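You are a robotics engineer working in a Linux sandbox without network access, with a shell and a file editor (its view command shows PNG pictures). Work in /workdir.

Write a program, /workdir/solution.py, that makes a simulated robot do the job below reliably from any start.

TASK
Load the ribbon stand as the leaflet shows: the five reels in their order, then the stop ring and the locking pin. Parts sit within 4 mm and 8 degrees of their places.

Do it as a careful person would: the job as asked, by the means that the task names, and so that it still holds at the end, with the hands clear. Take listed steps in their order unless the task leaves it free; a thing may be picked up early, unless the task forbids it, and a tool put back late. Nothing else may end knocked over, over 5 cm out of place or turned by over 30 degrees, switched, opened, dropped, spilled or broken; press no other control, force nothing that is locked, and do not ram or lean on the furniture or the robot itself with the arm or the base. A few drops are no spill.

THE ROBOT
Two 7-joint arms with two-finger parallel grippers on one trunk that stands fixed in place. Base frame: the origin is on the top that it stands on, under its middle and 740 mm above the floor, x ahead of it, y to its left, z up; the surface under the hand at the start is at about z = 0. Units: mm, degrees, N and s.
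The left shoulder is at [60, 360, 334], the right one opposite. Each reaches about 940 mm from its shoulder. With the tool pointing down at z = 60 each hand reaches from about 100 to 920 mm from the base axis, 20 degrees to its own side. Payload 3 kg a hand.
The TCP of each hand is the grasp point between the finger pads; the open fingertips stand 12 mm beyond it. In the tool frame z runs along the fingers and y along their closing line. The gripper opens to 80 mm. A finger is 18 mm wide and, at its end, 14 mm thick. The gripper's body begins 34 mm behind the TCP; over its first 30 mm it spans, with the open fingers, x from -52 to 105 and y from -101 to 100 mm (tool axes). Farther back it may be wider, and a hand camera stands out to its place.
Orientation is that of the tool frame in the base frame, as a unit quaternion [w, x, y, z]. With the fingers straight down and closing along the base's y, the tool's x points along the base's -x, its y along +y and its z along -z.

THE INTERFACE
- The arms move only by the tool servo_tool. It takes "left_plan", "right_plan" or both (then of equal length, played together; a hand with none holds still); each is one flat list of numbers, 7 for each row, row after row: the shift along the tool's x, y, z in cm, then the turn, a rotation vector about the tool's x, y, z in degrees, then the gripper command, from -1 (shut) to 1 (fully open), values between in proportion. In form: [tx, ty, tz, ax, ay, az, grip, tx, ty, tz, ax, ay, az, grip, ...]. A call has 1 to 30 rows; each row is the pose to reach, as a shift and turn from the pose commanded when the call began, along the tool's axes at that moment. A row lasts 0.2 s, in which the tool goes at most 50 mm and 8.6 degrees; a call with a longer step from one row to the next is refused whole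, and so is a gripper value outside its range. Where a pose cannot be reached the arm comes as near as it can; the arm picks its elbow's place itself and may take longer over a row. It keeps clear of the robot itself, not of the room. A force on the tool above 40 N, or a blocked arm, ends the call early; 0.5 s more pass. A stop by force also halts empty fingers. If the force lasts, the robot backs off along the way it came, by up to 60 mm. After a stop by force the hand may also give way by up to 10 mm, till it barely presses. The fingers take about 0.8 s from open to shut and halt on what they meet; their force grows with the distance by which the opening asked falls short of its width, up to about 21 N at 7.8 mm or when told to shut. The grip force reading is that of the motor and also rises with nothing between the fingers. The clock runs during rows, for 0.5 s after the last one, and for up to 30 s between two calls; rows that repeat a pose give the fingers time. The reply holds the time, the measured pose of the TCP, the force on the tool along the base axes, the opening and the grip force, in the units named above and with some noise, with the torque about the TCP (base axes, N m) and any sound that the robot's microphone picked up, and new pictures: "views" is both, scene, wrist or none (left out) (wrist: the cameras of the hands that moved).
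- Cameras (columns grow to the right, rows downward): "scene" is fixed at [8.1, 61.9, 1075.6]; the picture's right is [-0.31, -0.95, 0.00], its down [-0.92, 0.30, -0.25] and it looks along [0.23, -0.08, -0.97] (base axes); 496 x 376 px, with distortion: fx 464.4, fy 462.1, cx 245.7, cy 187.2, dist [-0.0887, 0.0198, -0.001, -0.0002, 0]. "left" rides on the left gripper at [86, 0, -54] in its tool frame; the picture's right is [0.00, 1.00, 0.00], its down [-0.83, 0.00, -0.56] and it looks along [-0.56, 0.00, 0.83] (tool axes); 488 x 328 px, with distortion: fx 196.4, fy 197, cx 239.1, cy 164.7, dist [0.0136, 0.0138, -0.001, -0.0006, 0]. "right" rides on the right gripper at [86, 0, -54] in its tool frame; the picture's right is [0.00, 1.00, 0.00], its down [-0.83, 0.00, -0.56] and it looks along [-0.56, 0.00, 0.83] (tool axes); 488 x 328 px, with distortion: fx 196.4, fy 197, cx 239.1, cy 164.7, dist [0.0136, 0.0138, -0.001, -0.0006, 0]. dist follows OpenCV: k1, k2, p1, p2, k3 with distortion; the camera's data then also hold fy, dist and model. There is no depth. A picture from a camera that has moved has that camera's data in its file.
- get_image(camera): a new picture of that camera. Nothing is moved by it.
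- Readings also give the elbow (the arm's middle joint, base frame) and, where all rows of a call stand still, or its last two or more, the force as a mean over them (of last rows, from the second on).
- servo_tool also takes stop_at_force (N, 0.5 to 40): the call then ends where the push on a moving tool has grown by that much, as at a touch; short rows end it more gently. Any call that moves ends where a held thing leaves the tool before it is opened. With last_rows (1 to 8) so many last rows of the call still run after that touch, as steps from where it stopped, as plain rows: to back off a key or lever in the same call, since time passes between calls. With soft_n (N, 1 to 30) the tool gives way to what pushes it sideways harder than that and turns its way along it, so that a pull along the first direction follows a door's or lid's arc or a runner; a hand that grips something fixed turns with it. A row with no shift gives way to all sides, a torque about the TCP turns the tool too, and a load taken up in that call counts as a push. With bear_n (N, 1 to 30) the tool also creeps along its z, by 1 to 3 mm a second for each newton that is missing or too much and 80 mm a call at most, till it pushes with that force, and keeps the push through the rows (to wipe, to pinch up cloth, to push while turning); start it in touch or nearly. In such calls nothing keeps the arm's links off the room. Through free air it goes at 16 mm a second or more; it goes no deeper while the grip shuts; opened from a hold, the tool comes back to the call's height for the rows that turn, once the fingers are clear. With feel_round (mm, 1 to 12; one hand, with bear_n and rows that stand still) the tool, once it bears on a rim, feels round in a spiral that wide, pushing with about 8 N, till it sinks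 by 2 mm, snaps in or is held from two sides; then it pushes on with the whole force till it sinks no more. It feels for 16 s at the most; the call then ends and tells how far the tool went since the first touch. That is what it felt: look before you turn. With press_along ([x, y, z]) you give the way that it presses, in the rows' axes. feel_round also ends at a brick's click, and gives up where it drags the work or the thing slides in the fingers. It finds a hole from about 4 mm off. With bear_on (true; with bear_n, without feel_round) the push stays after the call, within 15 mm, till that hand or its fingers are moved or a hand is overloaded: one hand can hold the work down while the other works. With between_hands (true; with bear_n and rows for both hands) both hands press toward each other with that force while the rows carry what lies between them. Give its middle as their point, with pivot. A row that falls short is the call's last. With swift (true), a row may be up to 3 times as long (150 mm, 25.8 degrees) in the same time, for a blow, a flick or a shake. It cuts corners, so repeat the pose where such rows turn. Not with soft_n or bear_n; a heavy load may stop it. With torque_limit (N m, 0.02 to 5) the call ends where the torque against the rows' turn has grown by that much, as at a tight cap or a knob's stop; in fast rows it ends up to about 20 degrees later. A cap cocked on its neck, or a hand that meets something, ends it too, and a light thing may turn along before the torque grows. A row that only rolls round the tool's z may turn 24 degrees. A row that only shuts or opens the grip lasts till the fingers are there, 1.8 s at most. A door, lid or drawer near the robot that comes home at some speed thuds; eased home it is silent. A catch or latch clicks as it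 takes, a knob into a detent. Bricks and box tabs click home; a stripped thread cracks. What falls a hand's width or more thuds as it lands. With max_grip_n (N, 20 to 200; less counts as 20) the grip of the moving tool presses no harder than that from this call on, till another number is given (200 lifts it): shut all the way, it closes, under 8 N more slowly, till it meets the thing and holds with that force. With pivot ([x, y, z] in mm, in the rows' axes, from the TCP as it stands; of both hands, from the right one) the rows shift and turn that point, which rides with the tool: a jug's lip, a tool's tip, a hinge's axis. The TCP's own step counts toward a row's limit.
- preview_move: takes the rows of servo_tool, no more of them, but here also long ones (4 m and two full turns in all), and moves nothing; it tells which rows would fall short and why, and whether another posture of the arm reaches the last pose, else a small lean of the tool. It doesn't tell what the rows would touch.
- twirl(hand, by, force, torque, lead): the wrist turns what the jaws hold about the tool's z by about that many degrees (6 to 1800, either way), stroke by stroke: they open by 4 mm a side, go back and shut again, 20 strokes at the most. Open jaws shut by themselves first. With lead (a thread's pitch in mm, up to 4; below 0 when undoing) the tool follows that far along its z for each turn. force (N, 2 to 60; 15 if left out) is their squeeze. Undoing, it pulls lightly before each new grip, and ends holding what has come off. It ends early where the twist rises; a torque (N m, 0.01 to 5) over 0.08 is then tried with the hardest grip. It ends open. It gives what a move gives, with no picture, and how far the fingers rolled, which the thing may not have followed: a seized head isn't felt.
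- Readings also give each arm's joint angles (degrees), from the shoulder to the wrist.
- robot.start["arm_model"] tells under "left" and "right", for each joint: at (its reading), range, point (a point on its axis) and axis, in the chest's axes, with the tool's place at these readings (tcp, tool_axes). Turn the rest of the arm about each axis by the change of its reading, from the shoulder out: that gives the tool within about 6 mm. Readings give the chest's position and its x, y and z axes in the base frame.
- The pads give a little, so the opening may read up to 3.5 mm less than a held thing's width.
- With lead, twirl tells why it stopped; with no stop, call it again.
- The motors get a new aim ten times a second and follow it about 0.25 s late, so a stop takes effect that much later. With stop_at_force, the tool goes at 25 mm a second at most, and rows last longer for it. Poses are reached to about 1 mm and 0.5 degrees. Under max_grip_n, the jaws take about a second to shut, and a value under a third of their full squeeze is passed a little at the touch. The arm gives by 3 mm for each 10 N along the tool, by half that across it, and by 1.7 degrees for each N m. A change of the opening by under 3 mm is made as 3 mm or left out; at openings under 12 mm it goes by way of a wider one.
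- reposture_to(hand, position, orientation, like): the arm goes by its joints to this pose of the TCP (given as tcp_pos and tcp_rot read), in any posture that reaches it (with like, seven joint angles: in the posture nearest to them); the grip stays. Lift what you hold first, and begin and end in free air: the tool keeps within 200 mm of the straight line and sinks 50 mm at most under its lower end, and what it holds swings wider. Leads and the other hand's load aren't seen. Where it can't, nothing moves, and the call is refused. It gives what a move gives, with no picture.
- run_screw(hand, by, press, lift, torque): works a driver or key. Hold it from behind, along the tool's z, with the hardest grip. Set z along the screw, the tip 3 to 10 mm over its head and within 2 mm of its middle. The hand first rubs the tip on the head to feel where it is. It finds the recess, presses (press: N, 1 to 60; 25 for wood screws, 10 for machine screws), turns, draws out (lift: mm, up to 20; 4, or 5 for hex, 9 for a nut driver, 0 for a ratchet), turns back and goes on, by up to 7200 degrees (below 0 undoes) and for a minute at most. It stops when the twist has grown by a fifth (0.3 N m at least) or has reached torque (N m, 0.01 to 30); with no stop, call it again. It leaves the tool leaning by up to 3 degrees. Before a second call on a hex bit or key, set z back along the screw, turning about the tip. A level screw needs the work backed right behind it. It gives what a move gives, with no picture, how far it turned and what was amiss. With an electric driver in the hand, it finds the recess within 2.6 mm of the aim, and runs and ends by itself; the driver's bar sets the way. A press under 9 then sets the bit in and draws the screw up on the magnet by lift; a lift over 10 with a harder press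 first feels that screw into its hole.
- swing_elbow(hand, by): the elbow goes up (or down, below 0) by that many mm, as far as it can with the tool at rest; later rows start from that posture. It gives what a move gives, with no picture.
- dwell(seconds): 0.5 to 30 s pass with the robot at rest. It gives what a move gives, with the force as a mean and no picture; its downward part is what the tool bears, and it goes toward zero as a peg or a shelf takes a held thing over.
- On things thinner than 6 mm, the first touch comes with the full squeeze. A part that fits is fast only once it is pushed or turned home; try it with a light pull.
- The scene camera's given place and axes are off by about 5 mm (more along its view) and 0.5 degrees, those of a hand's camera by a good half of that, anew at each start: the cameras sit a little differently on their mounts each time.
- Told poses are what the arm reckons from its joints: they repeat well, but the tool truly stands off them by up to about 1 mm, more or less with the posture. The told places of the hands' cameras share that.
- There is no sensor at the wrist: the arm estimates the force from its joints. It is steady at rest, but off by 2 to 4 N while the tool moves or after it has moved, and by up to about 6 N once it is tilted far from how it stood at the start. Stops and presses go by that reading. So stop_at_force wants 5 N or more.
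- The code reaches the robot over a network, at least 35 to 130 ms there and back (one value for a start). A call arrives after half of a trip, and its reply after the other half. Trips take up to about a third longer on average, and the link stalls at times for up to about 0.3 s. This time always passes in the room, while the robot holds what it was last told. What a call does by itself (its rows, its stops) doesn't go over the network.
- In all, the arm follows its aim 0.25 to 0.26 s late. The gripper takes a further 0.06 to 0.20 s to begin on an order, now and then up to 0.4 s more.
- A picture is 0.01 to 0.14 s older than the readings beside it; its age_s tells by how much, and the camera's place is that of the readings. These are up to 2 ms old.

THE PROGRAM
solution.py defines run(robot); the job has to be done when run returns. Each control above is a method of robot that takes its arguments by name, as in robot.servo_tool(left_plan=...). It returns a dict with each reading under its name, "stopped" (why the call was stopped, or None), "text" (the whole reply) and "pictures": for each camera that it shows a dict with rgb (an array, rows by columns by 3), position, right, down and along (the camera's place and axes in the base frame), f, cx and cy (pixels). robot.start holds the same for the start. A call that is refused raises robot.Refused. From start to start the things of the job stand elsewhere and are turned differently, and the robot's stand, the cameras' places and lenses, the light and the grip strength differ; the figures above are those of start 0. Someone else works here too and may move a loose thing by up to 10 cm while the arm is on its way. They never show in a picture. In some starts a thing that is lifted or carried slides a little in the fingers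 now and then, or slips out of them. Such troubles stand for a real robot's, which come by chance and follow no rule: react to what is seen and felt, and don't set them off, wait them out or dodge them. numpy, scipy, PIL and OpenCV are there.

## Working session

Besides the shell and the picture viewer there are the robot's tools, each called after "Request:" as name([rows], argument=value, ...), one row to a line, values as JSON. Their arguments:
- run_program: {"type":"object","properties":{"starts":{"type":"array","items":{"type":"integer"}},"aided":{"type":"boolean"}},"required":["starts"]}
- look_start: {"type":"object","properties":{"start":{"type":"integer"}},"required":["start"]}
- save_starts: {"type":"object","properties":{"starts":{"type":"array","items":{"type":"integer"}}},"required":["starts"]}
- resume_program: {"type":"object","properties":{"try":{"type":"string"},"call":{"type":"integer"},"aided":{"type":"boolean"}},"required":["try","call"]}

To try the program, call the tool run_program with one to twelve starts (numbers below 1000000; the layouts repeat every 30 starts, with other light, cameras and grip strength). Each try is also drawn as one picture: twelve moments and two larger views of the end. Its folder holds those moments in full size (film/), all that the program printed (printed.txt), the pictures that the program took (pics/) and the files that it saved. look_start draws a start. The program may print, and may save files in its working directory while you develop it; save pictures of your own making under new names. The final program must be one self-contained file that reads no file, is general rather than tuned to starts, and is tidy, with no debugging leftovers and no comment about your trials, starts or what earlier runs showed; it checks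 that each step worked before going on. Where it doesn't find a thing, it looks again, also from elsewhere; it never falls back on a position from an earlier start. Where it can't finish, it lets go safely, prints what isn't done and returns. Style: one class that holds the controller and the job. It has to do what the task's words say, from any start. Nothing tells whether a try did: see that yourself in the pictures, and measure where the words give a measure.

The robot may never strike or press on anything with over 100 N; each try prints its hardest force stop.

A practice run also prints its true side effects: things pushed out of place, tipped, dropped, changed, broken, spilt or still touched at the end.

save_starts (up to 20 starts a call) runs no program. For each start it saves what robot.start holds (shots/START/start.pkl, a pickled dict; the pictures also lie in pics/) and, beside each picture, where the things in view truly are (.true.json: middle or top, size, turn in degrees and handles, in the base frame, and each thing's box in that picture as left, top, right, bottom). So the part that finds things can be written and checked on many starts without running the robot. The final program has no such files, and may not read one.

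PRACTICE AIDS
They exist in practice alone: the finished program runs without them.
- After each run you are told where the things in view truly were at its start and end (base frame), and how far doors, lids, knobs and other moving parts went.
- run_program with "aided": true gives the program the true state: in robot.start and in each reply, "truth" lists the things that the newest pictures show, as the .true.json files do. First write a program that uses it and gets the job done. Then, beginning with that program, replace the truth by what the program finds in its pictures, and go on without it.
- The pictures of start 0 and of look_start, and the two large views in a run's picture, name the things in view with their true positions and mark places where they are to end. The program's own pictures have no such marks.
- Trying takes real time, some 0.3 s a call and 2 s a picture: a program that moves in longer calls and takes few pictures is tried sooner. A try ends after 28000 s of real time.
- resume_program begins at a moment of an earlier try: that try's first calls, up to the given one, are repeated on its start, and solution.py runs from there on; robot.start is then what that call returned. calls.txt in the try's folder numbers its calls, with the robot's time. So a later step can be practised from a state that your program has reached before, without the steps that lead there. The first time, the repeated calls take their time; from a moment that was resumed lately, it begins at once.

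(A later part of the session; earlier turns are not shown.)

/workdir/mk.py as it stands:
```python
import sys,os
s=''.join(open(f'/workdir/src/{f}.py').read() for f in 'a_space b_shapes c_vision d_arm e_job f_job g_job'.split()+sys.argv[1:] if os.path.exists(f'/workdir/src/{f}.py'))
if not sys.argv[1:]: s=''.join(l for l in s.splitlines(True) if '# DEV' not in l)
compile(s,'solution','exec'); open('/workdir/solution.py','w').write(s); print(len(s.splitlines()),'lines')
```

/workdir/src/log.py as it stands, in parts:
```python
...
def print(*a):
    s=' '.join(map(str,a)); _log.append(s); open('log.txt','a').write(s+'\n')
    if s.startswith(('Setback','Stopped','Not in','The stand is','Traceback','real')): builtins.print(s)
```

View /workdir/runs/032_start98/film.png

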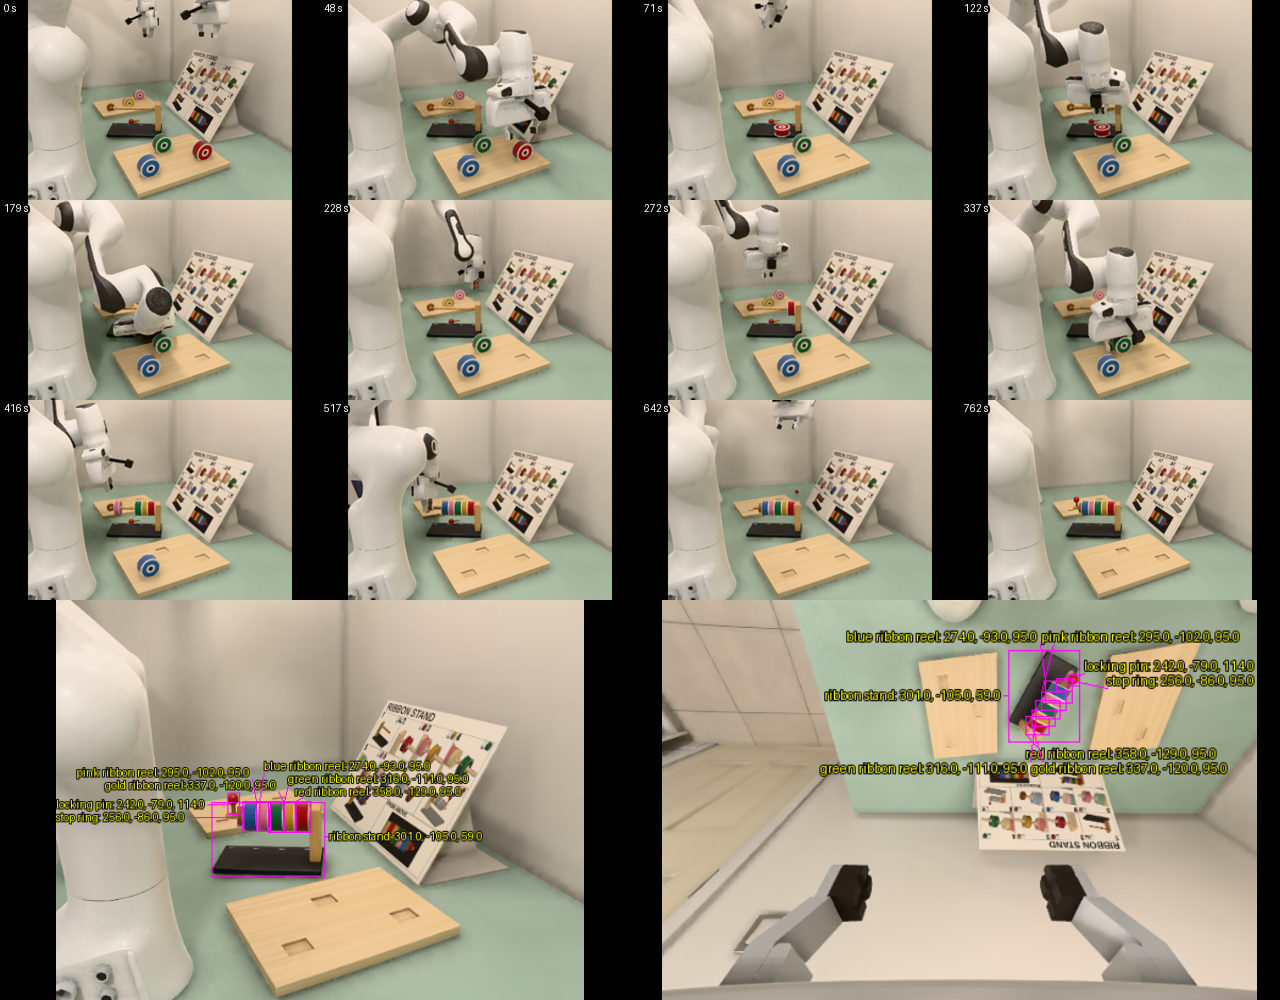

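```bash
cd /workdir; export OMP_NUM_THREADS=1 OPENBLAS_NUM_THREADS=1; cat u1.py; grep -H "^\[.* drag " runs/*/log.txt | cut -c1-150
```

```text
from devlib import *
import re
np.set_printoptions(suppress=True,linewidth=200,precision=1)
for path in sorted(glob.glob('/workdir/runs/*')):
    n=int(path.split('/')[-1][:3])
    if n not in eval(sys.argv[1]) or not os.path.exists(path+'/calls.pkl'): continue
    st,C=pickle.load(open(path+'/calls.pkl','rb')); T={}; H=[]
    for nme,k,r in C:
        if not isinstance(r,str):
            for t in r.get('truth') or []: T[t['name']]=t
        H.append(dict(T))
    lines=open(path+'/log.txt').read().splitlines(); heads=[(i,l) for i,l in enumerate(lines) if l.startswith('[')]
    for (i,l),(j,l2) in zip(heads,heads[1:]):
        if ' drag ' not in l: continue
        g=[x for x in lines[i:j] if 'glide' in x]
        if len(g)<2: continue
        a=int(re.search(r'\[(\d+)\]',g[-2]).group(1)); b=int(re.search(r'\[(\d+)\]',g[-1]).group(1))
        hand='left' if ' left ' in l else 'right'; name=true_name(Record(name=re.search('drag (.*) (left|right)',l).group(1)))
        p0,p1,p2=[np.array(C[c-1][2][hand+'_tcp_pos']) for c in (a-1,a,b)]
        t0,t1=H[a-2][name],H[min(b+6,len(H)-1)][name]
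        ax=true_pose(t0)[:3,0]; pull=(p2-p1)[:2]
        ang=np.degrees(np.arccos(np.clip(ax[:2]@pull/norm(pull)/max(norm(ax[:2]),1e-6),-1,1)))
        print(path[-11:],name[:4],l.split('key')[1].split('open')[0],'sank %.1f'%(p0-p1)[2],'pull',p2-p1,'ang %.0f'%ang,'moved',np.subtract(t1['centre'],t0['centre']),'yaw',t0['yaw'],t1['yaw'],'F',np.array(C[a-1][2][hand+'_ft_force']),np.array(C[b-1][2][hand+'_ft_force']),'STOP' if 'STOP' in g[-1] else '')
runs/021_start30/log.txt:[214] t337 drag locking pin right cost 4.8 key [0 0] open 13 tool z [ -0.   0. -10.]
runs/021_start30/log.txt:[217] t357 drag locking pin right cost 5.3 key [0 0] open 13 tool z [  0.   0. -10.]
runs/021_start34/log.txt:[227] t358 drag locking pin left cost 4.4 key [0 0] open 13 tool z [  0.   0. -10.]
runs/021_start51/log.txt:[223] t359 drag locking pin right cost 4.4 key [0 0] open 13 tool z [  0.   0. -10.]
runs/023_start37/log.txt:[253] t435 drag locking pin right cost 8.2 key [0 0] open 13 tool z [ -0.  -0. -10.]
runs/023_start43/log.txt:[269] t485 drag locking pin right cost 8.5 key [180 -15] open 13 tool z [ 2.5 -0.8 -9.7]
runs/023_start47/log.txt:[227] t374 drag locking pin right cost 4.2 key [180   0] open 13 tool z [ -0.   0. -10.]
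runs/025_start60/log.txt:[251] t403 drag locking pin right cost 5.6 key [0 0] open 13 tool z [ -0.  -0. -10.]
runs/025_start60/log.txt:[256] t440 drag locking pin right cost 6.5 key [0 0] open 13 tool z [  0.  -0. -10.]
runs/025_start64/log.txt:[226] t369 drag locking pin left cost 3.5 key [0 0] open 13 tool z [ -0.   0. -10.]
runs/025_start66/log.txt:[229] t383 drag locking pin left cost 5.5 key [270   0] open 13 tool z [ -0.   0. -10.]
runs/025_start67/log.txt:[253] t440 drag locking pin right cost 7.8 key [0 0] open 13 tool z [ -0.  -0. -10.]
runs/025_start67/log.txt:[259] t481 drag locking pin right cost 8.9 key [0 0] open 13 tool z [ -0.  -0. -10.]
runs/026_start79/log.txt:[231] t379 drag locking pin left cost 5.9 key [90  0] open 13 tool z [ -0.  -0. -10.]
runs/026_start79/log.txt:[246] t433 drag locking pin right cost 6.3 key [90  0] open 13 tool z [ -0.  -0. -10.]
runs/026_start81/log.txt:[236] t379 drag locking pin right cost 4.3 key [0 0] open 13 tool z [ -0.   0. -10.]
runs/026_start81/log.txt:[259] t451 drag locking pin left cost 7.3 key [0 0] open 13 tool z [ -0.  -0. -10.]
runs/027_start77/log.txt:[233] t399 drag locking pin right cost 5.5 key [180   0] open 13 tool z [ -0.   0. -10.]
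runs/027_start90/log.txt:[229] t377 drag locking pin right cost 3.9 key [0 0] open 13 tool z [ -0.  -0. -10.]
runs/027_start90/log.txt:[232] t411 drag locking pin right cost 5.2 key [0 0] open 13 tool z [ -0.  -0. -10.]
runs/027_start90/log.txt:[249] t471 drag locking pin right cost 6.5 key [0 0] open 13 tool z [ -0.  -0. -10.]
runs/029_start89/log.txt:[9] t338 drag red reel right cost 24.1 key [145.5 -60. ] open 13 tool z [-4.9 -7.1 -5. ]
runs/029_start89/log.txt:[21] t392 drag red reel right cost 35.0 key [ 65.1 -45. ] open 13 tool z [-3.  -6.4 -7.1]
runs/030_start89/log.txt:[0] t392 drag red reel right cost 26.1 key [ 65.1 -45. ] open 13 tool z [-3.  -6.4 -7.1]
runs/031_start103/log.txt:[216] t402 drag blue reel right cost 10.4 key [-83.8 -15. ] open 13 tool z [-2.6 -0.3 -9.7]
runs/031_start103/log.txt:[228] t454 drag blue reel right cost 8.2 key [258.9   0. ] open 13 tool z [  0.   0. -10.]
runs/031_start103/log.txt:[231] t486 drag blue reel left cost 9.3 key [-93.3   0. ] open 13 tool z [  0.   0. -10.]
runs/031_start107/log.txt:[226] t379 drag stop ring right cost 9.3 key [455.4   0. ] open 13 tool z [  0.  -0. -10.]
runs/031_start107/log.txt:[231] t417 drag stop ring left cost 10.5 key [ 71.7 -15. ] open 13 tool z [-2.5  0.8 -9.7]
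runs/031_start109/log.txt:[231] t381 drag locking pin left cost 4.6 key [51.2  0. ] open 13 tool z [  0.   0. -10.]
runs/031_start109/log.txt:[246] t429 drag locking pin right cost 5.7 key [51.  0.] open 13 tool z [  0.   0. -10.]
runs/031_start111/log.txt:[237] t394 drag locking pin left cost 5.0 key [32.4  0. ] open 13 tool z [  0.   0. -10.]
runs/031_start111/log.txt:[247] t441 drag locking pin left cost 5.1 key [46.1  0. ] open 13 tool z [  0.   0. -10.]
runs/031_start111/log.txt:[294] t574 drag locking pin left cost 10.7 key [19.9  0. ] open 13 tool z [  0.   0. -10.]
runs/031_start111/log.txt:[297] t607 drag locking pin left cost 10.5 key [35.9  0. ] open 13 tool z [  0.   0. -10.]
runs/031_start112/log.txt:[279] t569 drag locking pin right cost 12.0 key [147.2  15. ] open 13 tool z [-1.4 -2.2 -9.7]
runs/031_start120/log.txt:[228] t379 drag locking pin right cost 3.7 key [115.6   0. ] open 13 tool z [  0.  -0. -10.]
runs/031_start120/log.txt:[231] t405 drag locking pin right cost 4.1 key [119.3   0. ] open 13 tool z [  0.  -0. -10.]
runs/031_start94/log.txt:[225] t369 drag locking pin left cost 3.8 key [24.9  0. ] open 13 tool z [  0.   0. -10.]
runs/031_start97/log.txt:[254] t453 drag locking pin right cost 6.6 key [43.1  0. ] open 13 tool z [ -0.  -0. -10.]
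runs/031_start98/log.txt:[41] t81 drag red reel left cost 8.0 key [243.8 -15. ] open 13 tool z [ 1.1  2.3 -9.7]
runs/031_start98/log.txt:[55] t136 drag red reel left cost 9.4 key [180.4 -15. ] open 13 tool z [-0.   2.6 -9.7]
runs/031_start98/log.txt:[58] t168 drag red reel left cost 10.5 key [253.1 -30. ] open 13 tool z [ 1.5  4.8 -8.7]
runs/031_start98/log.txt:[70] t221 drag red reel left cost 11.0 key [185.   0.] open 13 tool z [ -0.  -0. -10.]
runs/031_start98/log.txt:[74] t257 drag red reel left cost 11.6 key [-107.6  -30. ] open 13 tool z [ 1.5  4.8 -8.7]
runs/031_start98/log.txt:[86] t311 drag red reel left cost 11.0 key [182.5 -15. ] open 13 tool z [-0.1  2.6 -9.7]
runs/031_start98/log.txt:[89] t343 drag red reel left cost 11.0 key [241.8 -15. ] open 13 tool z [ 1.2  2.3 -9.7]
runs/031_start98/log.txt:[104] t426 drag red reel left cost 10.7 key [262.8 -30. ] open 13 tool z [ 0.6  5.  -8.7]
runs/031_start98/log.txt:[119] t484 drag red reel left cost 13.2 key [195.9 -30. ] open 13 tool z [-1.4  4.8 -8.7]
runs/031_start98/log.txt:[122] t516 drag red reel left cost 18.7 key [175. -45.] open 13 tool z [ 0.6  7.  -7.1]
runs/031_start98/log.txt:[134] t567 drag red reel left cost 18.7 key [267.2 -45. ] open 13 tool z [ 0.3  7.1 -7.1]
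runs/031_start98/log.txt:[138] t601 drag red reel left cost 15.8 key [246.2 -15. ] open 13 tool z [ 1.   2.4 -9.7]
runs/031_start98/log.txt:[152] t655 drag red reel left cost 18.0 key [226.8   0. ] open 13 tool z [ -0.   0. -10.]
runs/031_start98/log.txt:[155] t690 drag red reel left cost 18.1 key [-99.1 -30. ] open 13 tool z [ 0.8  4.9 -8.7]
runs/031_start98/log.txt:[159] t726 drag red reel left cost 19.7 key [-92.2 -45. ] open 13 tool z [ 0.3  7.1 -7.1]
runs/031_start98/log.txt:[171] t777 drag red reel left cost 19.7 key [182.8 -30. ] open 13 tool z [-0.2  5.  -8.7]
runs/031_start98/log.txt:[176] t812 drag red reel left cost 19.4 key [269.8 -45. ] open 13 tool z [ 0.   7.1 -7.1]
runs/031_start98/log.txt:[189] t864 drag red reel left cost 19.8 key [225.8   0. ] open 13 tool z [ -0.   0. -10.]
runs/031_start98/log.txt:[194] t900 drag red reel left cost 20.7 key [-97.2 -45. ] open 13 tool z [ 0.9  7.  -7.1]
runs/032_start98/log.txt:[0] t81 drag red reel left cost 8.0 key [243.8 -15. ] open 13 tool z [ 1.1  2.3 -9.7]
```

```bash
cd /workdir; export OMP_NUM_THREADS=1 OPENBLAS_NUM_THREADS=1; python3 - <<'E'
import pickle,numpy as np
st,calls=pickle.load(open('runs/032_start98/calls.pkl','rb'))
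for i in range(8,17):
    n,kw,rep=calls[i]
    if n=='get_image': print(i+1,n); continue
    print(i+1,n,{k:(len(v)//7 if 'plan' in k else v) for k,v in kw.items()},rep['left_tcp_pos'],rep['left_ft_force'],rep['left_gripper_width'],rep['stopped'])
    t=[t for t in rep.get('truth') or [] if 'red' in t['name']]
    print('     ',t and t[0]['centre'])
E
```

```text
9 get_image
10 servo_tool {'left_plan': 1, 'stop_at_force': 8.0} [311.8, -158.4, 58.4] [2.4, 0.6, 0.2] 13.3 None
      [315.0, -153.0, 27.0]
11 servo_tool {'left_plan': 13, 'stop_at_force': 6.0} [311.7, -158.9, 54.2] [2.4, 1.0, 1.7] 13.3 stopped in row 8 (left hand): the force on the tool changed by as much as was asked; the commanded pose now lies on the row's line, as far along as the tool got
      [315.0, -153.0, 27.0]
12 servo_tool {'left_plan': 1} [311.6, -159.2, 54.2] [1.5, 1.0, 3.9] 13.2 None
      [315.0, -153.0, 27.0]
13 servo_tool {'left_plan': 20, 'stop_at_force': 10.0} [294.0, -194.3, 52.1] [1.5, 2.5, -0.6] 13.3 None
      [311.0, -157.0, 27.0]
14 servo_tool {'left_plan': 3} [287.8, -207.1, 106.2] [2.1, 1.1, -0.9] 13.3 None
      [311.0, -157.0, 27.0]
15 servo_tool {'left_plan': 3} [287.7, -207.3, 174.8] [1.2, 1.4, -0.4] 13.3 None
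      [311.0, -157.0, 27.0]
16 get_image
17 reposture_to {'hand': 'left', 'position': [308.2716398485785, -199.26550731120403, 175.00000000000003], 'orientation': [np.float64(-0.2909999982011655), np.float64(0.657231707768785), np.float64(0.6240515100106693), np.float64(0.3064721785148726)], 'like': [71.89709154396415, 56.57934206529684, 0.7795270648303352, 55.55376163529608, -17.80972903123878, 115.03321360621966, -20.838587078326395]} [308.1, -199.0, 175.3] [1.1, -0.1, -1.5] 13.3 None
      [311.0, -157.0, 27.0]
```

```bash
cd /workdir; export OMP_NUM_THREADS=1 OPENBLAS_NUM_THREADS=1; python3 u1.py "range(29,33)" 2>&1 | cut -c1-210
```

```text
029_start89 red   [145.5 -60. ]  sank 4.6 pull [-33.1  21.8   0.5] ang 90 moved [-20.  20.  -4.] yaw -5.0 -7.0 F [ 2.3 -1.1  2.3] [ 0.8 -2.7  9.8] 
31_start103 blue  [-83.8 -15. ]  sank 3.6 pull [  4.4 -39.    0.1] ang 90 moved [  3. -16.   0.] yaw 137.0 136.0 F [-4.1  0.2  1. ] [-2.7  1.6  3. ] 
31_start103 blue  [-93.3   0. ]  sank 3.1 pull [ -4.2 -64.1  -0.4] ang 90 moved [ -3. -48.   0.] yaw 136.0 136.0 F [ 0.2 -0.2 -2.2] [-0.8  3.8  2.2] 
31_start107 stop  [ 71.7 -15. ]  sank 3.2 pull [12.6 37.3  0. ] ang 90 moved [11. 30.  0.] yaw 44.0 44.0 F [ 2.1 -0.4  2.4] [-0.2 -1.8  3.8] 
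31_start109 lock  [51.2  0. ]  sank 4.9 pull [55.8 70.5  0.2] ang 28 moved [1. 3. 0.] yaw 170.0 170.0 F [-2.1 -0.4  0.9] [-0.1 -1.5  1.1] 
31_start109 lock  [51.  0.]  sank 3.3 pull [55.9 69.6  0. ] ang 29 moved [38. 23.  0.] yaw 170.0 -12.0 F [-0.4  0.5  4.3] [2.4 0.  0.7] 
31_start111 lock  [46.1  0. ]  sank 2.9 pull [62.2 64.8  0.7] ang 44 moved [23. 27.  0.] yaw 180.0 -8.0 F [-0.4 -0.9  1.5] [-1.2  0.2 -1.6] 
31_start111 lock  [35.9  0. ]  sank 2.8 pull [52.3 37.8  0.2] ang 134 moved [  3. -26.   0.] yaw -8.0 -107.0 F [-1.2  0.1  1.1] [-0.8 -1.5 -0.8] 
31_start112 lock  [147.2  15. ]  sank 5.4 pull [-56.1  34.7  -0.2] ang 95 moved [-27.   3.   1.] yaw -27.0 -25.0 F [ 0.  -1.2  2.7] [ 0.  -2.4  0. ] 
31_start120 lock  [119.3   0. ]  sank 3.7 pull [-43.8  77.9  -0.4] ang 61 moved [-19.  33.   0.] yaw -90.0 101.0 F [ 0.7 -1.4  1.8] [-1.8 -0.6  0.6] 
031_start94 lock  [24.9  0. ]  sank 3.4 pull [80.9 38.1  0.8] ang 56 moved [26. 10.  0.] yaw 171.0 -5.0 F [0.4 1.  2.5] [0.8 0.  0.8] 
031_start97 lock  [43.1  0. ]  sank 1.7 pull [65.5 61.5  0.1] ang 131 moved [32. 18.  0.] yaw -96.0 73.0 F [-0.6  3.5  2.3] [-1.5  0.4 -0.8] 
031_start98 red   [243.8 -15. ]  sank 3.7 pull [-18.1 -35.5  -0.8] ang 90 moved [ 0. -1.  0.] yaw 155.0 155.0 F [2.  0.5 1.5] [ 2.6  2.3 -1.6] 
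031_start98 red   [253.1 -30. ]  sank 4.3 pull [-18.7 -61.9  -1.5] ang 90 moved [0. 0. 0.] yaw 155.0 154.0 F [ 2.4  1.7 -1. ] [1.6 2.5 1.2] 
031_start98 red   [-107.6  -30. ]  sank 3.4 pull [-12.3 -36.7  -0.9] ang 90 moved [ 0. -1.  0.] yaw 154.0 154.0 F [1.4 0.5 1.5] [ 2.1  2.6 -0.6] 
031_start98 red   [262.8 -30. ]  sank 4.1 pull [ -6.  -39.   -0.6] ang 90 moved [0. 0. 0.] yaw 154.0 154.0 F [0.3 0.8 0. ] [0.8 1.2 0.5] 
031_start98 red   [175. -45.]  sank 3.8 pull [-39.5   3.1  -1.1] ang 90 moved [-24.   9.   0.] yaw 154.0 150.0 F [1.5 1.8 0.9] [ 1.8  0.4 -0.3] 
031_start98 red   [246.2 -15. ]  sank 3.2 pull [-15.7 -36.6  -1.5] ang 90 moved [0. 0. 0.] yaw 150.0 150.0 F [0.  1.6 0. ] [ 0.6  2.4 -0.3] 
031_start98 red   [-92.2 -45. ]  sank 3.7 pull [ -1.4 -38.9  -0.8] ang 90 moved [ 1. -1.  0.] yaw 150.0 151.0 F [ 0.9  4.4 -1.4] [ 0.5  1.7 -1.4] 
031_start98 red   [269.8 -45. ]  sank 3.2 pull [ -0.3 -39.   -1.7] ang 90 moved [ 0. -1.  0.] yaw 151.0 151.0 F [1.1 1.7 1.1] [ 1.1  2.2 -1.6] 
031_start98 red   [-97.2 -45. ]  sank 3.3 pull [ -5.4 -38.5  -1.6] ang 90 moved [0. 0. 0.] yaw 151.0 151.0 F [ 1.7  2.5 -0.4] [ 0.7  2.6 -1.2] 
032_start98 red   [243.8 -15. ]  sank 4.2 pull [-17.7 -35.4  -2.1] ang 90 moved [-4. -4.  0.] yaw 155.0 155.0 F [2.4 1.  1.7] [ 1.5  2.5 -0.6] 
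```

```bash
cd /workdir; python3 mk.py truth spy log
```

```text
1582 lines
```

Request:
run_program(starts=[150,123,124,126,127,128,133,134,137,139,141,142], aided=true)

```text
start 150: the program ran to its end; ended at 1308 s after 555 calls; force stops 0; side effects: none; picture: runs/033_start150/film.png
truly, at the start (base frame, mm): ribbon stand middle [373.0, -66.0, 59.0], turned 35.0 degrees; red ribbon reel middle [445.0, -362.0, 39.0], turned -180.0 degrees; gold ribbon reel middle [335.0, 110.0, 39.0], turned 180.0 degrees; green ribbon reel middle [359.0, -273.0, 39.0], turned -180.0 degrees; pink ribbon reel middle [425.0, 200.0, 39.0], turned 180.0 degrees; blue ribbon reel middle [275.0, -364.0, 39.0], turned -180.0 degrees; stop ring middle [250.0, 110.0, 30.0], turned 180.0 degrees; locking pin middle [447.0, 275.0, 10.0], turned -90.0 degrees; stand leaflet middle [615.0, -80.0, 133.0], turned -90.0 degrees; parts board middle [340.0, 160.0, 8.0], turned -90.0 degrees
truly, at the end (base frame, mm): ribbon stand middle [373.0, -66.0, 59.0], turned 35.0 degrees; red ribbon reel middle [322.0, -101.0, 95.0], turned -55.0 degrees; gold ribbon reel middle [341.0, -88.0, 95.0], turned 125.0 degrees; green ribbon reel middle [360.0, -75.0, 95.0], turned -56.0 degrees; pink ribbon reel middle [379.0, -61.0, 95.0], turned -55.0 degrees; blue ribbon reel middle [398.0, -48.0, 95.0], turned 125.0 degrees; stop ring middle [413.0, -37.0, 95.0], turned -55.0 degrees; locking pin middle [426.0, -29.0, 114.0], turned -141.0 degrees
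Setback: the gold reel slipped out of the fingers.
Setback: the gold reel has moved.
Setback: no grip can bring the gold reel to the stand.
Setback: the gold reel slipped out of the fingers.
Setback: the gold reel slipped out of the fingers.
Setback: the gold reel slipped out of the fingers.
Setback: the locking pin slipped out of the fingers.
The stand is loaded.
real 2566 cpu 934 calls 555 pics 115

start 123: the program ran to its end; ended at 602 s after 314 calls; force stops 0; side effects: none; picture: runs/033_start123/film.png
truly, at the start (base frame, mm): ribbon stand middle [323.0, -116.0, 59.0], turned -155.0 degrees; red ribbon reel middle [388.0, -410.0, 39.0], turned 180.0 degrees; gold ribbon reel middle [275.0, 55.0, 39.0], turned 177.0 degrees; green ribbon reel middle [303.0, -320.0, 39.0], turned 180.0 degrees; pink ribbon reel middle [369.0, 140.0, 39.0], turned 177.0 degrees; blue ribbon reel middle [218.0, -410.0, 39.0], turned 180.0 degrees; locking pin middle [285.0, 278.0, 10.0], turned -61.0 degrees; stand leaflet middle [559.0, -96.0, 133.0], turned -91.0 degrees; parts board middle [303.0, -365.0, 8.0], turned -90.0 degrees; parts board middle [282.0, 105.0, 8.0], turned -93.0 degrees
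truly, at the end (base frame, mm): ribbon stand middle [323.0, -116.0, 59.0], turned -155.0 degrees; red ribbon reel middle [379.0, -90.0, 95.0], turned -65.0 degrees; gold ribbon reel middle [359.0, -100.0, 95.0], turned -64.0 degrees; green ribbon reel middle [338.0, -109.0, 95.0], turned 115.0 degrees; pink ribbon reel middle [317.0, -119.0, 95.0], turned -65.0 degrees; blue ribbon reel middle [296.0, -129.0, 95.0], turned -65.0 degrees; stop ring middle [279.0, -137.0, 95.0], turned -65.0 degrees; locking pin middle [264.0, -142.0, 114.0], turned -58.0 degrees
The stand is loaded.
real 1271 cpu 193 calls 314 pics 59

start 124: the program ran to its end; ended at 501 s after 273 calls; force stops 0; side effects: none; picture: runs/033_start124/film.png
truly, at the start (base frame, mm): ribbon stand middle [280.0, -95.0, 59.0], turned 156.0 degrees; red ribbon reel middle [427.0, -372.0, 39.0], turned 177.0 degrees; gold ribbon reel middle [323.0, 97.0, 39.0], turned -175.0 degrees; green ribbon reel middle [346.0, -279.0, 39.0], turned 177.0 degrees; pink ribbon reel middle [405.0, 194.0, 39.0], turned -175.0 degrees; blue ribbon reel middle [257.0, -365.0, 39.0], turned 177.0 degrees; stop ring middle [239.0, 90.0, 30.0], turned -175.0 degrees; locking pin middle [466.0, 238.0, 10.0], turned 171.0 degrees; stand leaflet middle [615.0, -80.0, 133.0], turned -90.0 degrees; parts board middle [324.0, 147.0, 8.0], turned -85.0 degrees; parts board middle [344.0, -324.0, 8.0], turned -93.0 degrees
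truly, at the end (base frame, mm): ribbon stand middle [280.0, -95.0, 59.0], turned 156.0 degrees; red ribbon reel middle [337.0, -120.0, 95.0], turned 66.0 degrees; gold ribbon reel middle [316.0, -111.0, 95.0], turned -114.0 degrees; green ribbon reel middle [295.0, -101.0, 95.0], turned -114.0 degrees; pink ribbon reel middle [274.0, -92.0, 95.0], turned -114.0 degrees; blue ribbon reel middle [253.0, -83.0, 95.0], turned -114.0 degrees; stop ring middle [235.0, -75.0, 95.0], turned 64.0 degrees; locking pin middle [221.0, -69.0, 114.0], turned -145.0 degrees
The stand is loaded.
real 976 cpu 110 calls 273 pics 56

start 126: the program ran to its end; ended at 664 s after 338 calls; force stops 1, the hardest at 40 N; side effects: none; picture: runs/033_start126/film.png
truly, at the start (base frame, mm): ribbon stand middle [313.0, -93.0, 59.0], turned 167.0 degrees; red ribbon reel middle [434.0, -380.0, 39.0], turned -176.0 degrees; gold ribbon reel middle [297.0, 120.0, 39.0], turned -180.0 degrees; green ribbon reel middle [343.0, -296.0, 39.0], turned -176.0 degrees; pink ribbon reel middle [387.0, 210.0, 39.0], turned -180.0 degrees; blue ribbon reel middle [265.0, -392.0, 39.0], turned -176.0 degrees; stop ring middle [212.0, 119.0, 30.0], turned -180.0 degrees; locking pin middle [370.0, 38.0, 10.0], turned -94.0 degrees; stand leaflet middle [615.0, -94.0, 133.0], turned -90.0 degrees; parts board middle [302.0, 170.0, 8.0], turned -90.0 degrees
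truly, at the end (base frame, mm): ribbon stand middle [312.0, -94.0, 59.0], turned 168.0 degrees; red ribbon reel middle [373.0, -107.0, 95.0], turned 78.0 degrees; gold ribbon reel middle [350.0, -102.0, 95.0], turned -102.0 degrees; green ribbon reel middle [328.0, -98.0, 95.0], turned 78.0 degrees; pink ribbon reel middle [305.0, -93.0, 95.0], turned -102.0 degrees; blue ribbon reel middle [283.0, -88.0, 95.0], turned -102.0 degrees; stop ring middle [264.0, -85.0, 95.0], turned -102.0 degrees; locking pin middle [249.0, -81.0, 114.0], turned -70.0 degrees
Setback: the red reel slipped out of the fingers.
Setback: the red reel slipped out of the fingers.
Setback: the arm met something on its way.
The stand is loaded.
real 1210 cpu 254 calls 338 pics 70

start 127: the program ran to its end; ended at 714 s after 358 calls; force stops 0; side effects: none; picture: runs/033_start127/film.png
truly, at the start (base frame, mm): ribbon stand middle [367.0, -136.0, 59.0], turned -98.0 degrees; red ribbon reel middle [389.0, -439.0, 39.0], turned 178.0 degrees; gold ribbon reel middle [285.0, 60.0, 39.0], turned 180.0 degrees; green ribbon reel middle [308.0, -346.0, 39.0], turned 178.0 degrees; pink ribbon reel middle [375.0, 150.0, 39.0], turned 180.0 degrees; blue ribbon reel middle [219.0, -432.0, 39.0], turned 178.0 degrees; stop ring middle [200.0, 60.0, 30.0], turned 180.0 degrees; locking pin middle [277.0, 227.0, 10.0], turned -96.0 degrees; stand leaflet middle [565.0, -130.0, 133.0], turned -90.0 degrees; parts board middle [306.0, -391.0, 8.0], turned -92.0 degrees
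truly, at the end (base frame, mm): ribbon stand middle [367.0, -135.0, 59.0], turned -98.0 degrees; red ribbon reel middle [375.0, -74.0, 95.0], turned -8.0 degrees; gold ribbon reel middle [372.0, -97.0, 95.0], turned -8.0 degrees; green ribbon reel middle [369.0, -120.0, 95.0], turned -8.0 degrees; pink ribbon reel middle [366.0, -142.0, 95.0], turned -8.0 degrees; blue ribbon reel middle [363.0, -165.0, 95.0], turned -8.0 degrees; stop ring middle [360.0, -184.0, 95.0], turned -8.0 degrees; locking pin middle [358.0, -198.0, 114.0], turned -9.0 degrees
Setback: the red reel slipped out of the fingers.
Setback: the blue reel has moved.
The stand is loaded.
real 1278 cpu 191 calls 358 pics 71

start 128: the program ran to its end; ended at 678 s after 315 calls; force stops 0; side effects: none; picture: runs/033_start128/film.png
truly, at the start (base frame, mm): ribbon stand middle [301.0, -107.0, 59.0], turned 158.0 degrees; red ribbon reel middle [434.0, -370.0, 39.0], turned -174.0 degrees; gold ribbon reel middle [330.0, 125.0, 39.0], turned -173.0 degrees; green ribbon reel middle [339.0, -290.0, 39.0], turned -174.0 degrees; pink ribbon reel middle [408.0, 225.0, 39.0], turned -173.0 degrees; blue ribbon reel middle [265.0, -389.0, 39.0], turned -174.0 degrees; stop ring middle [246.0, 114.0, 30.0], turned -173.0 degrees; locking pin middle [317.0, -27.0, 10.0], turned 89.0 degrees; stand leaflet middle [609.0, -74.0, 133.0], turned -91.0 degrees; parts board middle [329.0, 175.0, 8.0], turned -83.0 degrees
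truly, at the end (base frame, mm): ribbon stand middle [302.0, -107.0, 59.0], turned 158.0 degrees; red ribbon reel middle [359.0, -130.0, 95.0], turned 68.0 degrees; gold ribbon reel middle [338.0, -121.0, 95.0], turned -112.0 degrees; green ribbon reel middle [316.0, -113.0, 95.0], turned -112.0 degrees; pink ribbon reel middle [295.0, -104.0, 95.0], turned -112.0 degrees; blue ribbon reel middle [274.0, -95.0, 95.0], turned -112.0 degrees; stop ring middle [256.0, -88.0, 95.0], turned -121.0 degrees; locking pin middle [241.0, -84.0, 114.0], turned 76.0 degrees
Setback: there is no room for the fingers round the locking pin.
Setback: the fingers did not close on the locking pin.
Setback: the locking pin has moved.
The stand is loaded.
real 1206 cpu 197 calls 315 pics 65

start 133: the program ran to its end; ended at 546 s after 292 calls; force stops 0; side effects: none; picture: runs/033_start133/film.png
truly, at the start (base frame, mm): ribbon stand middle [316.0, -68.0, 59.0], turned -18.0 degrees; red ribbon reel middle [389.0, -375.0, 39.0], turned 179.0 degrees; gold ribbon reel middle [315.0, 176.0, 39.0], turned -90.0 degrees; green ribbon reel middle [306.0, -283.0, 39.0], turned 179.0 degrees; pink ribbon reel middle [225.0, 266.0, 39.0], turned -90.0 degrees; blue ribbon reel middle [219.0, -371.0, 39.0], turned 179.0 degrees; stop ring middle [314.0, 91.0, 30.0], turned -90.0 degrees; locking pin middle [423.0, 202.0, 10.0], turned 80.0 degrees; stand leaflet middle [565.0, -80.0, 133.0], turned -90.0 degrees; parts board middle [305.0, -328.0, 8.0], turned -91.0 degrees; parts board middle [265.0, 181.0, 8.0], turned 0.0 degrees
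truly, at the end (base frame, mm): ribbon stand middle [317.0, -68.0, 59.0], turned -17.0 degrees; red ribbon reel middle [258.0, -49.0, 95.0], turned -107.0 degrees; gold ribbon reel middle [280.0, -56.0, 95.0], turned 73.0 degrees; green ribbon reel middle [302.0, -63.0, 95.0], turned 73.0 degrees; pink ribbon reel middle [324.0, -70.0, 95.0], turned 73.0 degrees; blue ribbon reel middle [346.0, -77.0, 95.0], turned -107.0 degrees; stop ring middle [364.0, -82.0, 95.0], turned 73.0 degrees; locking pin middle [379.0, -86.0, 114.0], turned -138.0 degrees
The stand is loaded.
real 974 cpu 123 calls 292 pics 56

start 134: the program ran to its end; ended at 818 s after 388 calls; force stops 0; side effects: none; picture: runs/033_start134/film.png
truly, at the start (base frame, mm): ribbon stand middle [369.0, -45.0, 59.0], turned -175.0 degrees; red ribbon reel middle [438.0, -379.0, 39.0], turned -177.0 degrees; gold ribbon reel middle [335.0, 110.0, 39.0], turned 180.0 degrees; green ribbon reel middle [348.0, -294.0, 39.0], turned -177.0 degrees; pink ribbon reel middle [425.0, 200.0, 39.0], turned 180.0 degrees; blue ribbon reel middle [268.0, -389.0, 39.0], turned -177.0 degrees; stop ring middle [250.0, 110.0, 30.0], turned 180.0 degrees; locking pin middle [261.0, 406.0, 10.0], turned 1.0 degrees; stand leaflet middle [616.0, -103.0, 133.0], turned -91.0 degrees; parts board middle [340.0, 160.0, 8.0], turned -90.0 degrees
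truly, at the end (base frame, mm): ribbon stand middle [369.0, -45.0, 59.0], turned -175.0 degrees; red ribbon reel middle [431.0, -39.0, 95.0], turned -85.0 degrees; gold ribbon reel middle [408.0, -41.0, 95.0], turned 95.0 degrees; green ribbon reel middle [385.0, -43.0, 95.0], turned -85.0 degrees; pink ribbon reel middle [362.0, -45.0, 95.0], turned -85.0 degrees; blue ribbon reel middle [339.0, -48.0, 95.0], turned -85.0 degrees; stop ring middle [320.0, -49.0, 95.0], turned -85.0 degrees; locking pin middle [305.0, -51.0, 114.0], turned 57.0 degrees
Setback: the gold reel slipped out of the fingers.
Setback: the green reel slipped out of the fingers.
Setback: the locking pin has moved.
The stand is loaded.
real 1499 cpu 299 calls 388 pics 75

start 137: the program ran to its end; ended at 532 s after 283 calls; force stops 0; side effects: none; picture: runs/033_start137/film.png
truly, at the start (base frame, mm): ribbon stand middle [351.0, 8.0, 59.0], turned 25.0 degrees; red ribbon reel middle [441.0, -260.0, 39.0], turned -176.0 degrees; gold ribbon reel middle [314.0, 206.0, 39.0], turned 179.0 degrees; green ribbon reel middle [351.0, -175.0, 39.0], turned -176.0 degrees; pink ribbon reel middle [405.0, 294.0, 39.0], turned 179.0 degrees; blue ribbon reel middle [272.0, -271.0, 39.0], turned -176.0 degrees; stop ring middle [229.0, 207.0, 30.0], turned 179.0 degrees; locking pin middle [480.0, 147.0, 8.0], turned -65.0 degrees; stand leaflet middle [615.0, 20.0, 133.0], turned -90.0 degrees; parts board middle [320.0, 256.0, 8.0], turned -91.0 degrees
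truly, at the end (base frame, mm): ribbon stand middle [351.0, 8.0, 59.0], turned 25.0 degrees; red ribbon reel middle [294.0, -18.0, 95.0], turned 115.0 degrees; gold ribbon reel middle [315.0, -8.0, 95.0], turned -65.0 degrees; green ribbon reel middle [336.0, 1.0, 95.0], turned 115.0 degrees; pink ribbon reel middle [357.0, 11.0, 95.0], turned -65.0 degrees; blue ribbon reel middle [378.0, 20.0, 95.0], turned 114.0 degrees; stop ring middle [395.0, 28.0, 95.0], turned 114.0 degrees; locking pin middle [409.0, 35.0, 114.0], turned -41.0 degrees
The stand is loaded.
real 893 cpu 79 calls 283 pics 56

start 139: the program ran to its end; ended at 553 s after 291 calls; force stops 0; side effects: none; picture: runs/033_start139/film.png
truly, at the start (base frame, mm): ribbon stand middle [257.0, -136.0, 59.0], turned 152.0 degrees; red ribbon reel middle [435.0, -420.0, 39.0], turned 176.0 degrees; gold ribbon reel middle [331.0, 53.0, 39.0], turned -171.0 degrees; green ribbon reel middle [357.0, -324.0, 39.0], turned 176.0 degrees; pink ribbon reel middle [406.0, 156.0, 39.0], turned -171.0 degrees; blue ribbon reel middle [266.0, -407.0, 39.0], turned 176.0 degrees; stop ring middle [247.0, 40.0, 30.0], turned -171.0 degrees; locking pin middle [481.0, 103.0, 10.0], turned 170.0 degrees; stand leaflet middle [615.0, -130.0, 133.0], turned -90.0 degrees; parts board middle [354.0, -369.0, 8.0], turned -94.0 degrees; parts board middle [329.0, 103.0, 8.0], turned -81.0 degrees
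truly, at the end (base frame, mm): ribbon stand middle [257.0, -136.0, 59.0], turned 152.0 degrees; red ribbon reel middle [311.0, -166.0, 95.0], turned -118.0 degrees; gold ribbon reel middle [291.0, -155.0, 95.0], turned -118.0 degrees; green ribbon reel middle [271.0, -144.0, 95.0], turned -118.0 degrees; pink ribbon reel middle [251.0, -133.0, 95.0], turned -118.0 degrees; blue ribbon reel middle [230.0, -122.0, 95.0], turned 62.0 degrees; stop ring middle [214.0, -113.0, 95.0], turned -118.0 degrees; locking pin middle [200.0, -106.0, 114.0], turned -149.0 degrees
The stand is loaded.
real 945 cpu 101 calls 291 pics 60

start 141: the program ran to its end; ended at 792 s after 375 calls; force stops 0; side effects: none; picture: runs/033_start141/film.png
truly, at the start (base frame, mm): ribbon stand middle [342.0, -34.0, 59.0], turned 42.0 degrees; red ribbon reel middle [429.0, -319.0, 39.0], turned -173.0 degrees; gold ribbon reel middle [339.0, 162.0, 39.0], turned -177.0 degrees; green ribbon reel middle [334.0, -239.0, 39.0], turned -173.0 degrees; pink ribbon reel middle [424.0, 257.0, 39.0], turned -177.0 degrees; blue ribbon reel middle [260.0, -339.0, 39.0], turned -173.0 degrees; stop ring middle [254.0, 157.0, 30.0], turned -177.0 degrees; locking pin middle [489.0, 250.0, 10.0], turned 180.0 degrees; stand leaflet middle [609.0, -30.0, 133.0], turned -89.0 degrees; parts board middle [341.0, 212.0, 8.0], turned -87.0 degrees
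truly, at the end (base frame, mm): ribbon stand middle [342.0, -34.0, 59.0], turned 42.0 degrees; red ribbon reel middle [296.0, -76.0, 95.0], turned 132.0 degrees; gold ribbon reel middle [313.0, -60.0, 95.0], turned -48.0 degrees; green ribbon reel middle [330.0, -45.0, 95.0], turned 132.0 degrees; pink ribbon reel middle [347.0, -29.0, 95.0], turned -48.0 degrees; blue ribbon reel middle [365.0, -14.0, 95.0], turned 132.0 degrees; stop ring middle [378.0, -1.0, 95.0], turned -48.0 degrees; locking pin middle [390.0, 8.0, 114.0], turned 88.0 degrees
Setback: the pink reel has slid in the fingers.
Setback: the pink reel slipped out of the fingers.
Setback: the locking pin has moved.
Setback: there is no room for the fingers round the locking pin.
The stand is loaded.
real 1379 cpu 257 calls 375 pics 74

start 142: the program ran to its end; ended at 598 s after 320 calls; force stops 0; side effects: none; picture: runs/033_start142/film.png
truly, at the start (base frame, mm): ribbon stand middle [249.0, -21.0, 59.0], turned -10.0 degrees; red ribbon reel middle [392.0, -330.0, 39.0], turned 179.0 degrees; gold ribbon reel middle [277.0, 169.0, 39.0], turned -174.0 degrees; green ribbon reel middle [308.0, -239.0, 39.0], turned 179.0 degrees; pink ribbon reel middle [357.0, 268.0, 39.0], turned -174.0 degrees; blue ribbon reel middle [222.0, -329.0, 39.0], turned 179.0 degrees; stop ring middle [192.0, 160.0, 30.0], turned -174.0 degrees; locking pin middle [284.0, 30.0, 16.0], turned -30.0 degrees; stand leaflet middle [565.0, -30.0, 133.0], turned -90.0 degrees; parts board middle [277.0, 219.0, 8.0], turned -84.0 degrees
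truly, at the end (base frame, mm): ribbon stand middle [249.0, -21.0, 59.0], turned -10.0 degrees; red ribbon reel middle [188.0, -11.0, 95.0], turned 80.0 degrees; gold ribbon reel middle [210.0, -15.0, 95.0], turned -100.0 degrees; green ribbon reel middle [233.0, -19.0, 95.0], turned 79.0 degrees; pink ribbon reel middle [256.0, -22.0, 95.0], turned -100.0 degrees; blue ribbon reel middle [278.0, -26.0, 95.0], turned -100.0 degrees; stop ring middle [297.0, -30.0, 96.0], turned -100.0 degrees; locking pin middle [312.0, -32.0, 114.0], turned 147.0 degrees
Setback: there is no room for the fingers round the blue reel.
Setback: the locking pin has moved.
The stand is loaded.
real 1132 cpu 147 calls 320 pics 61
```

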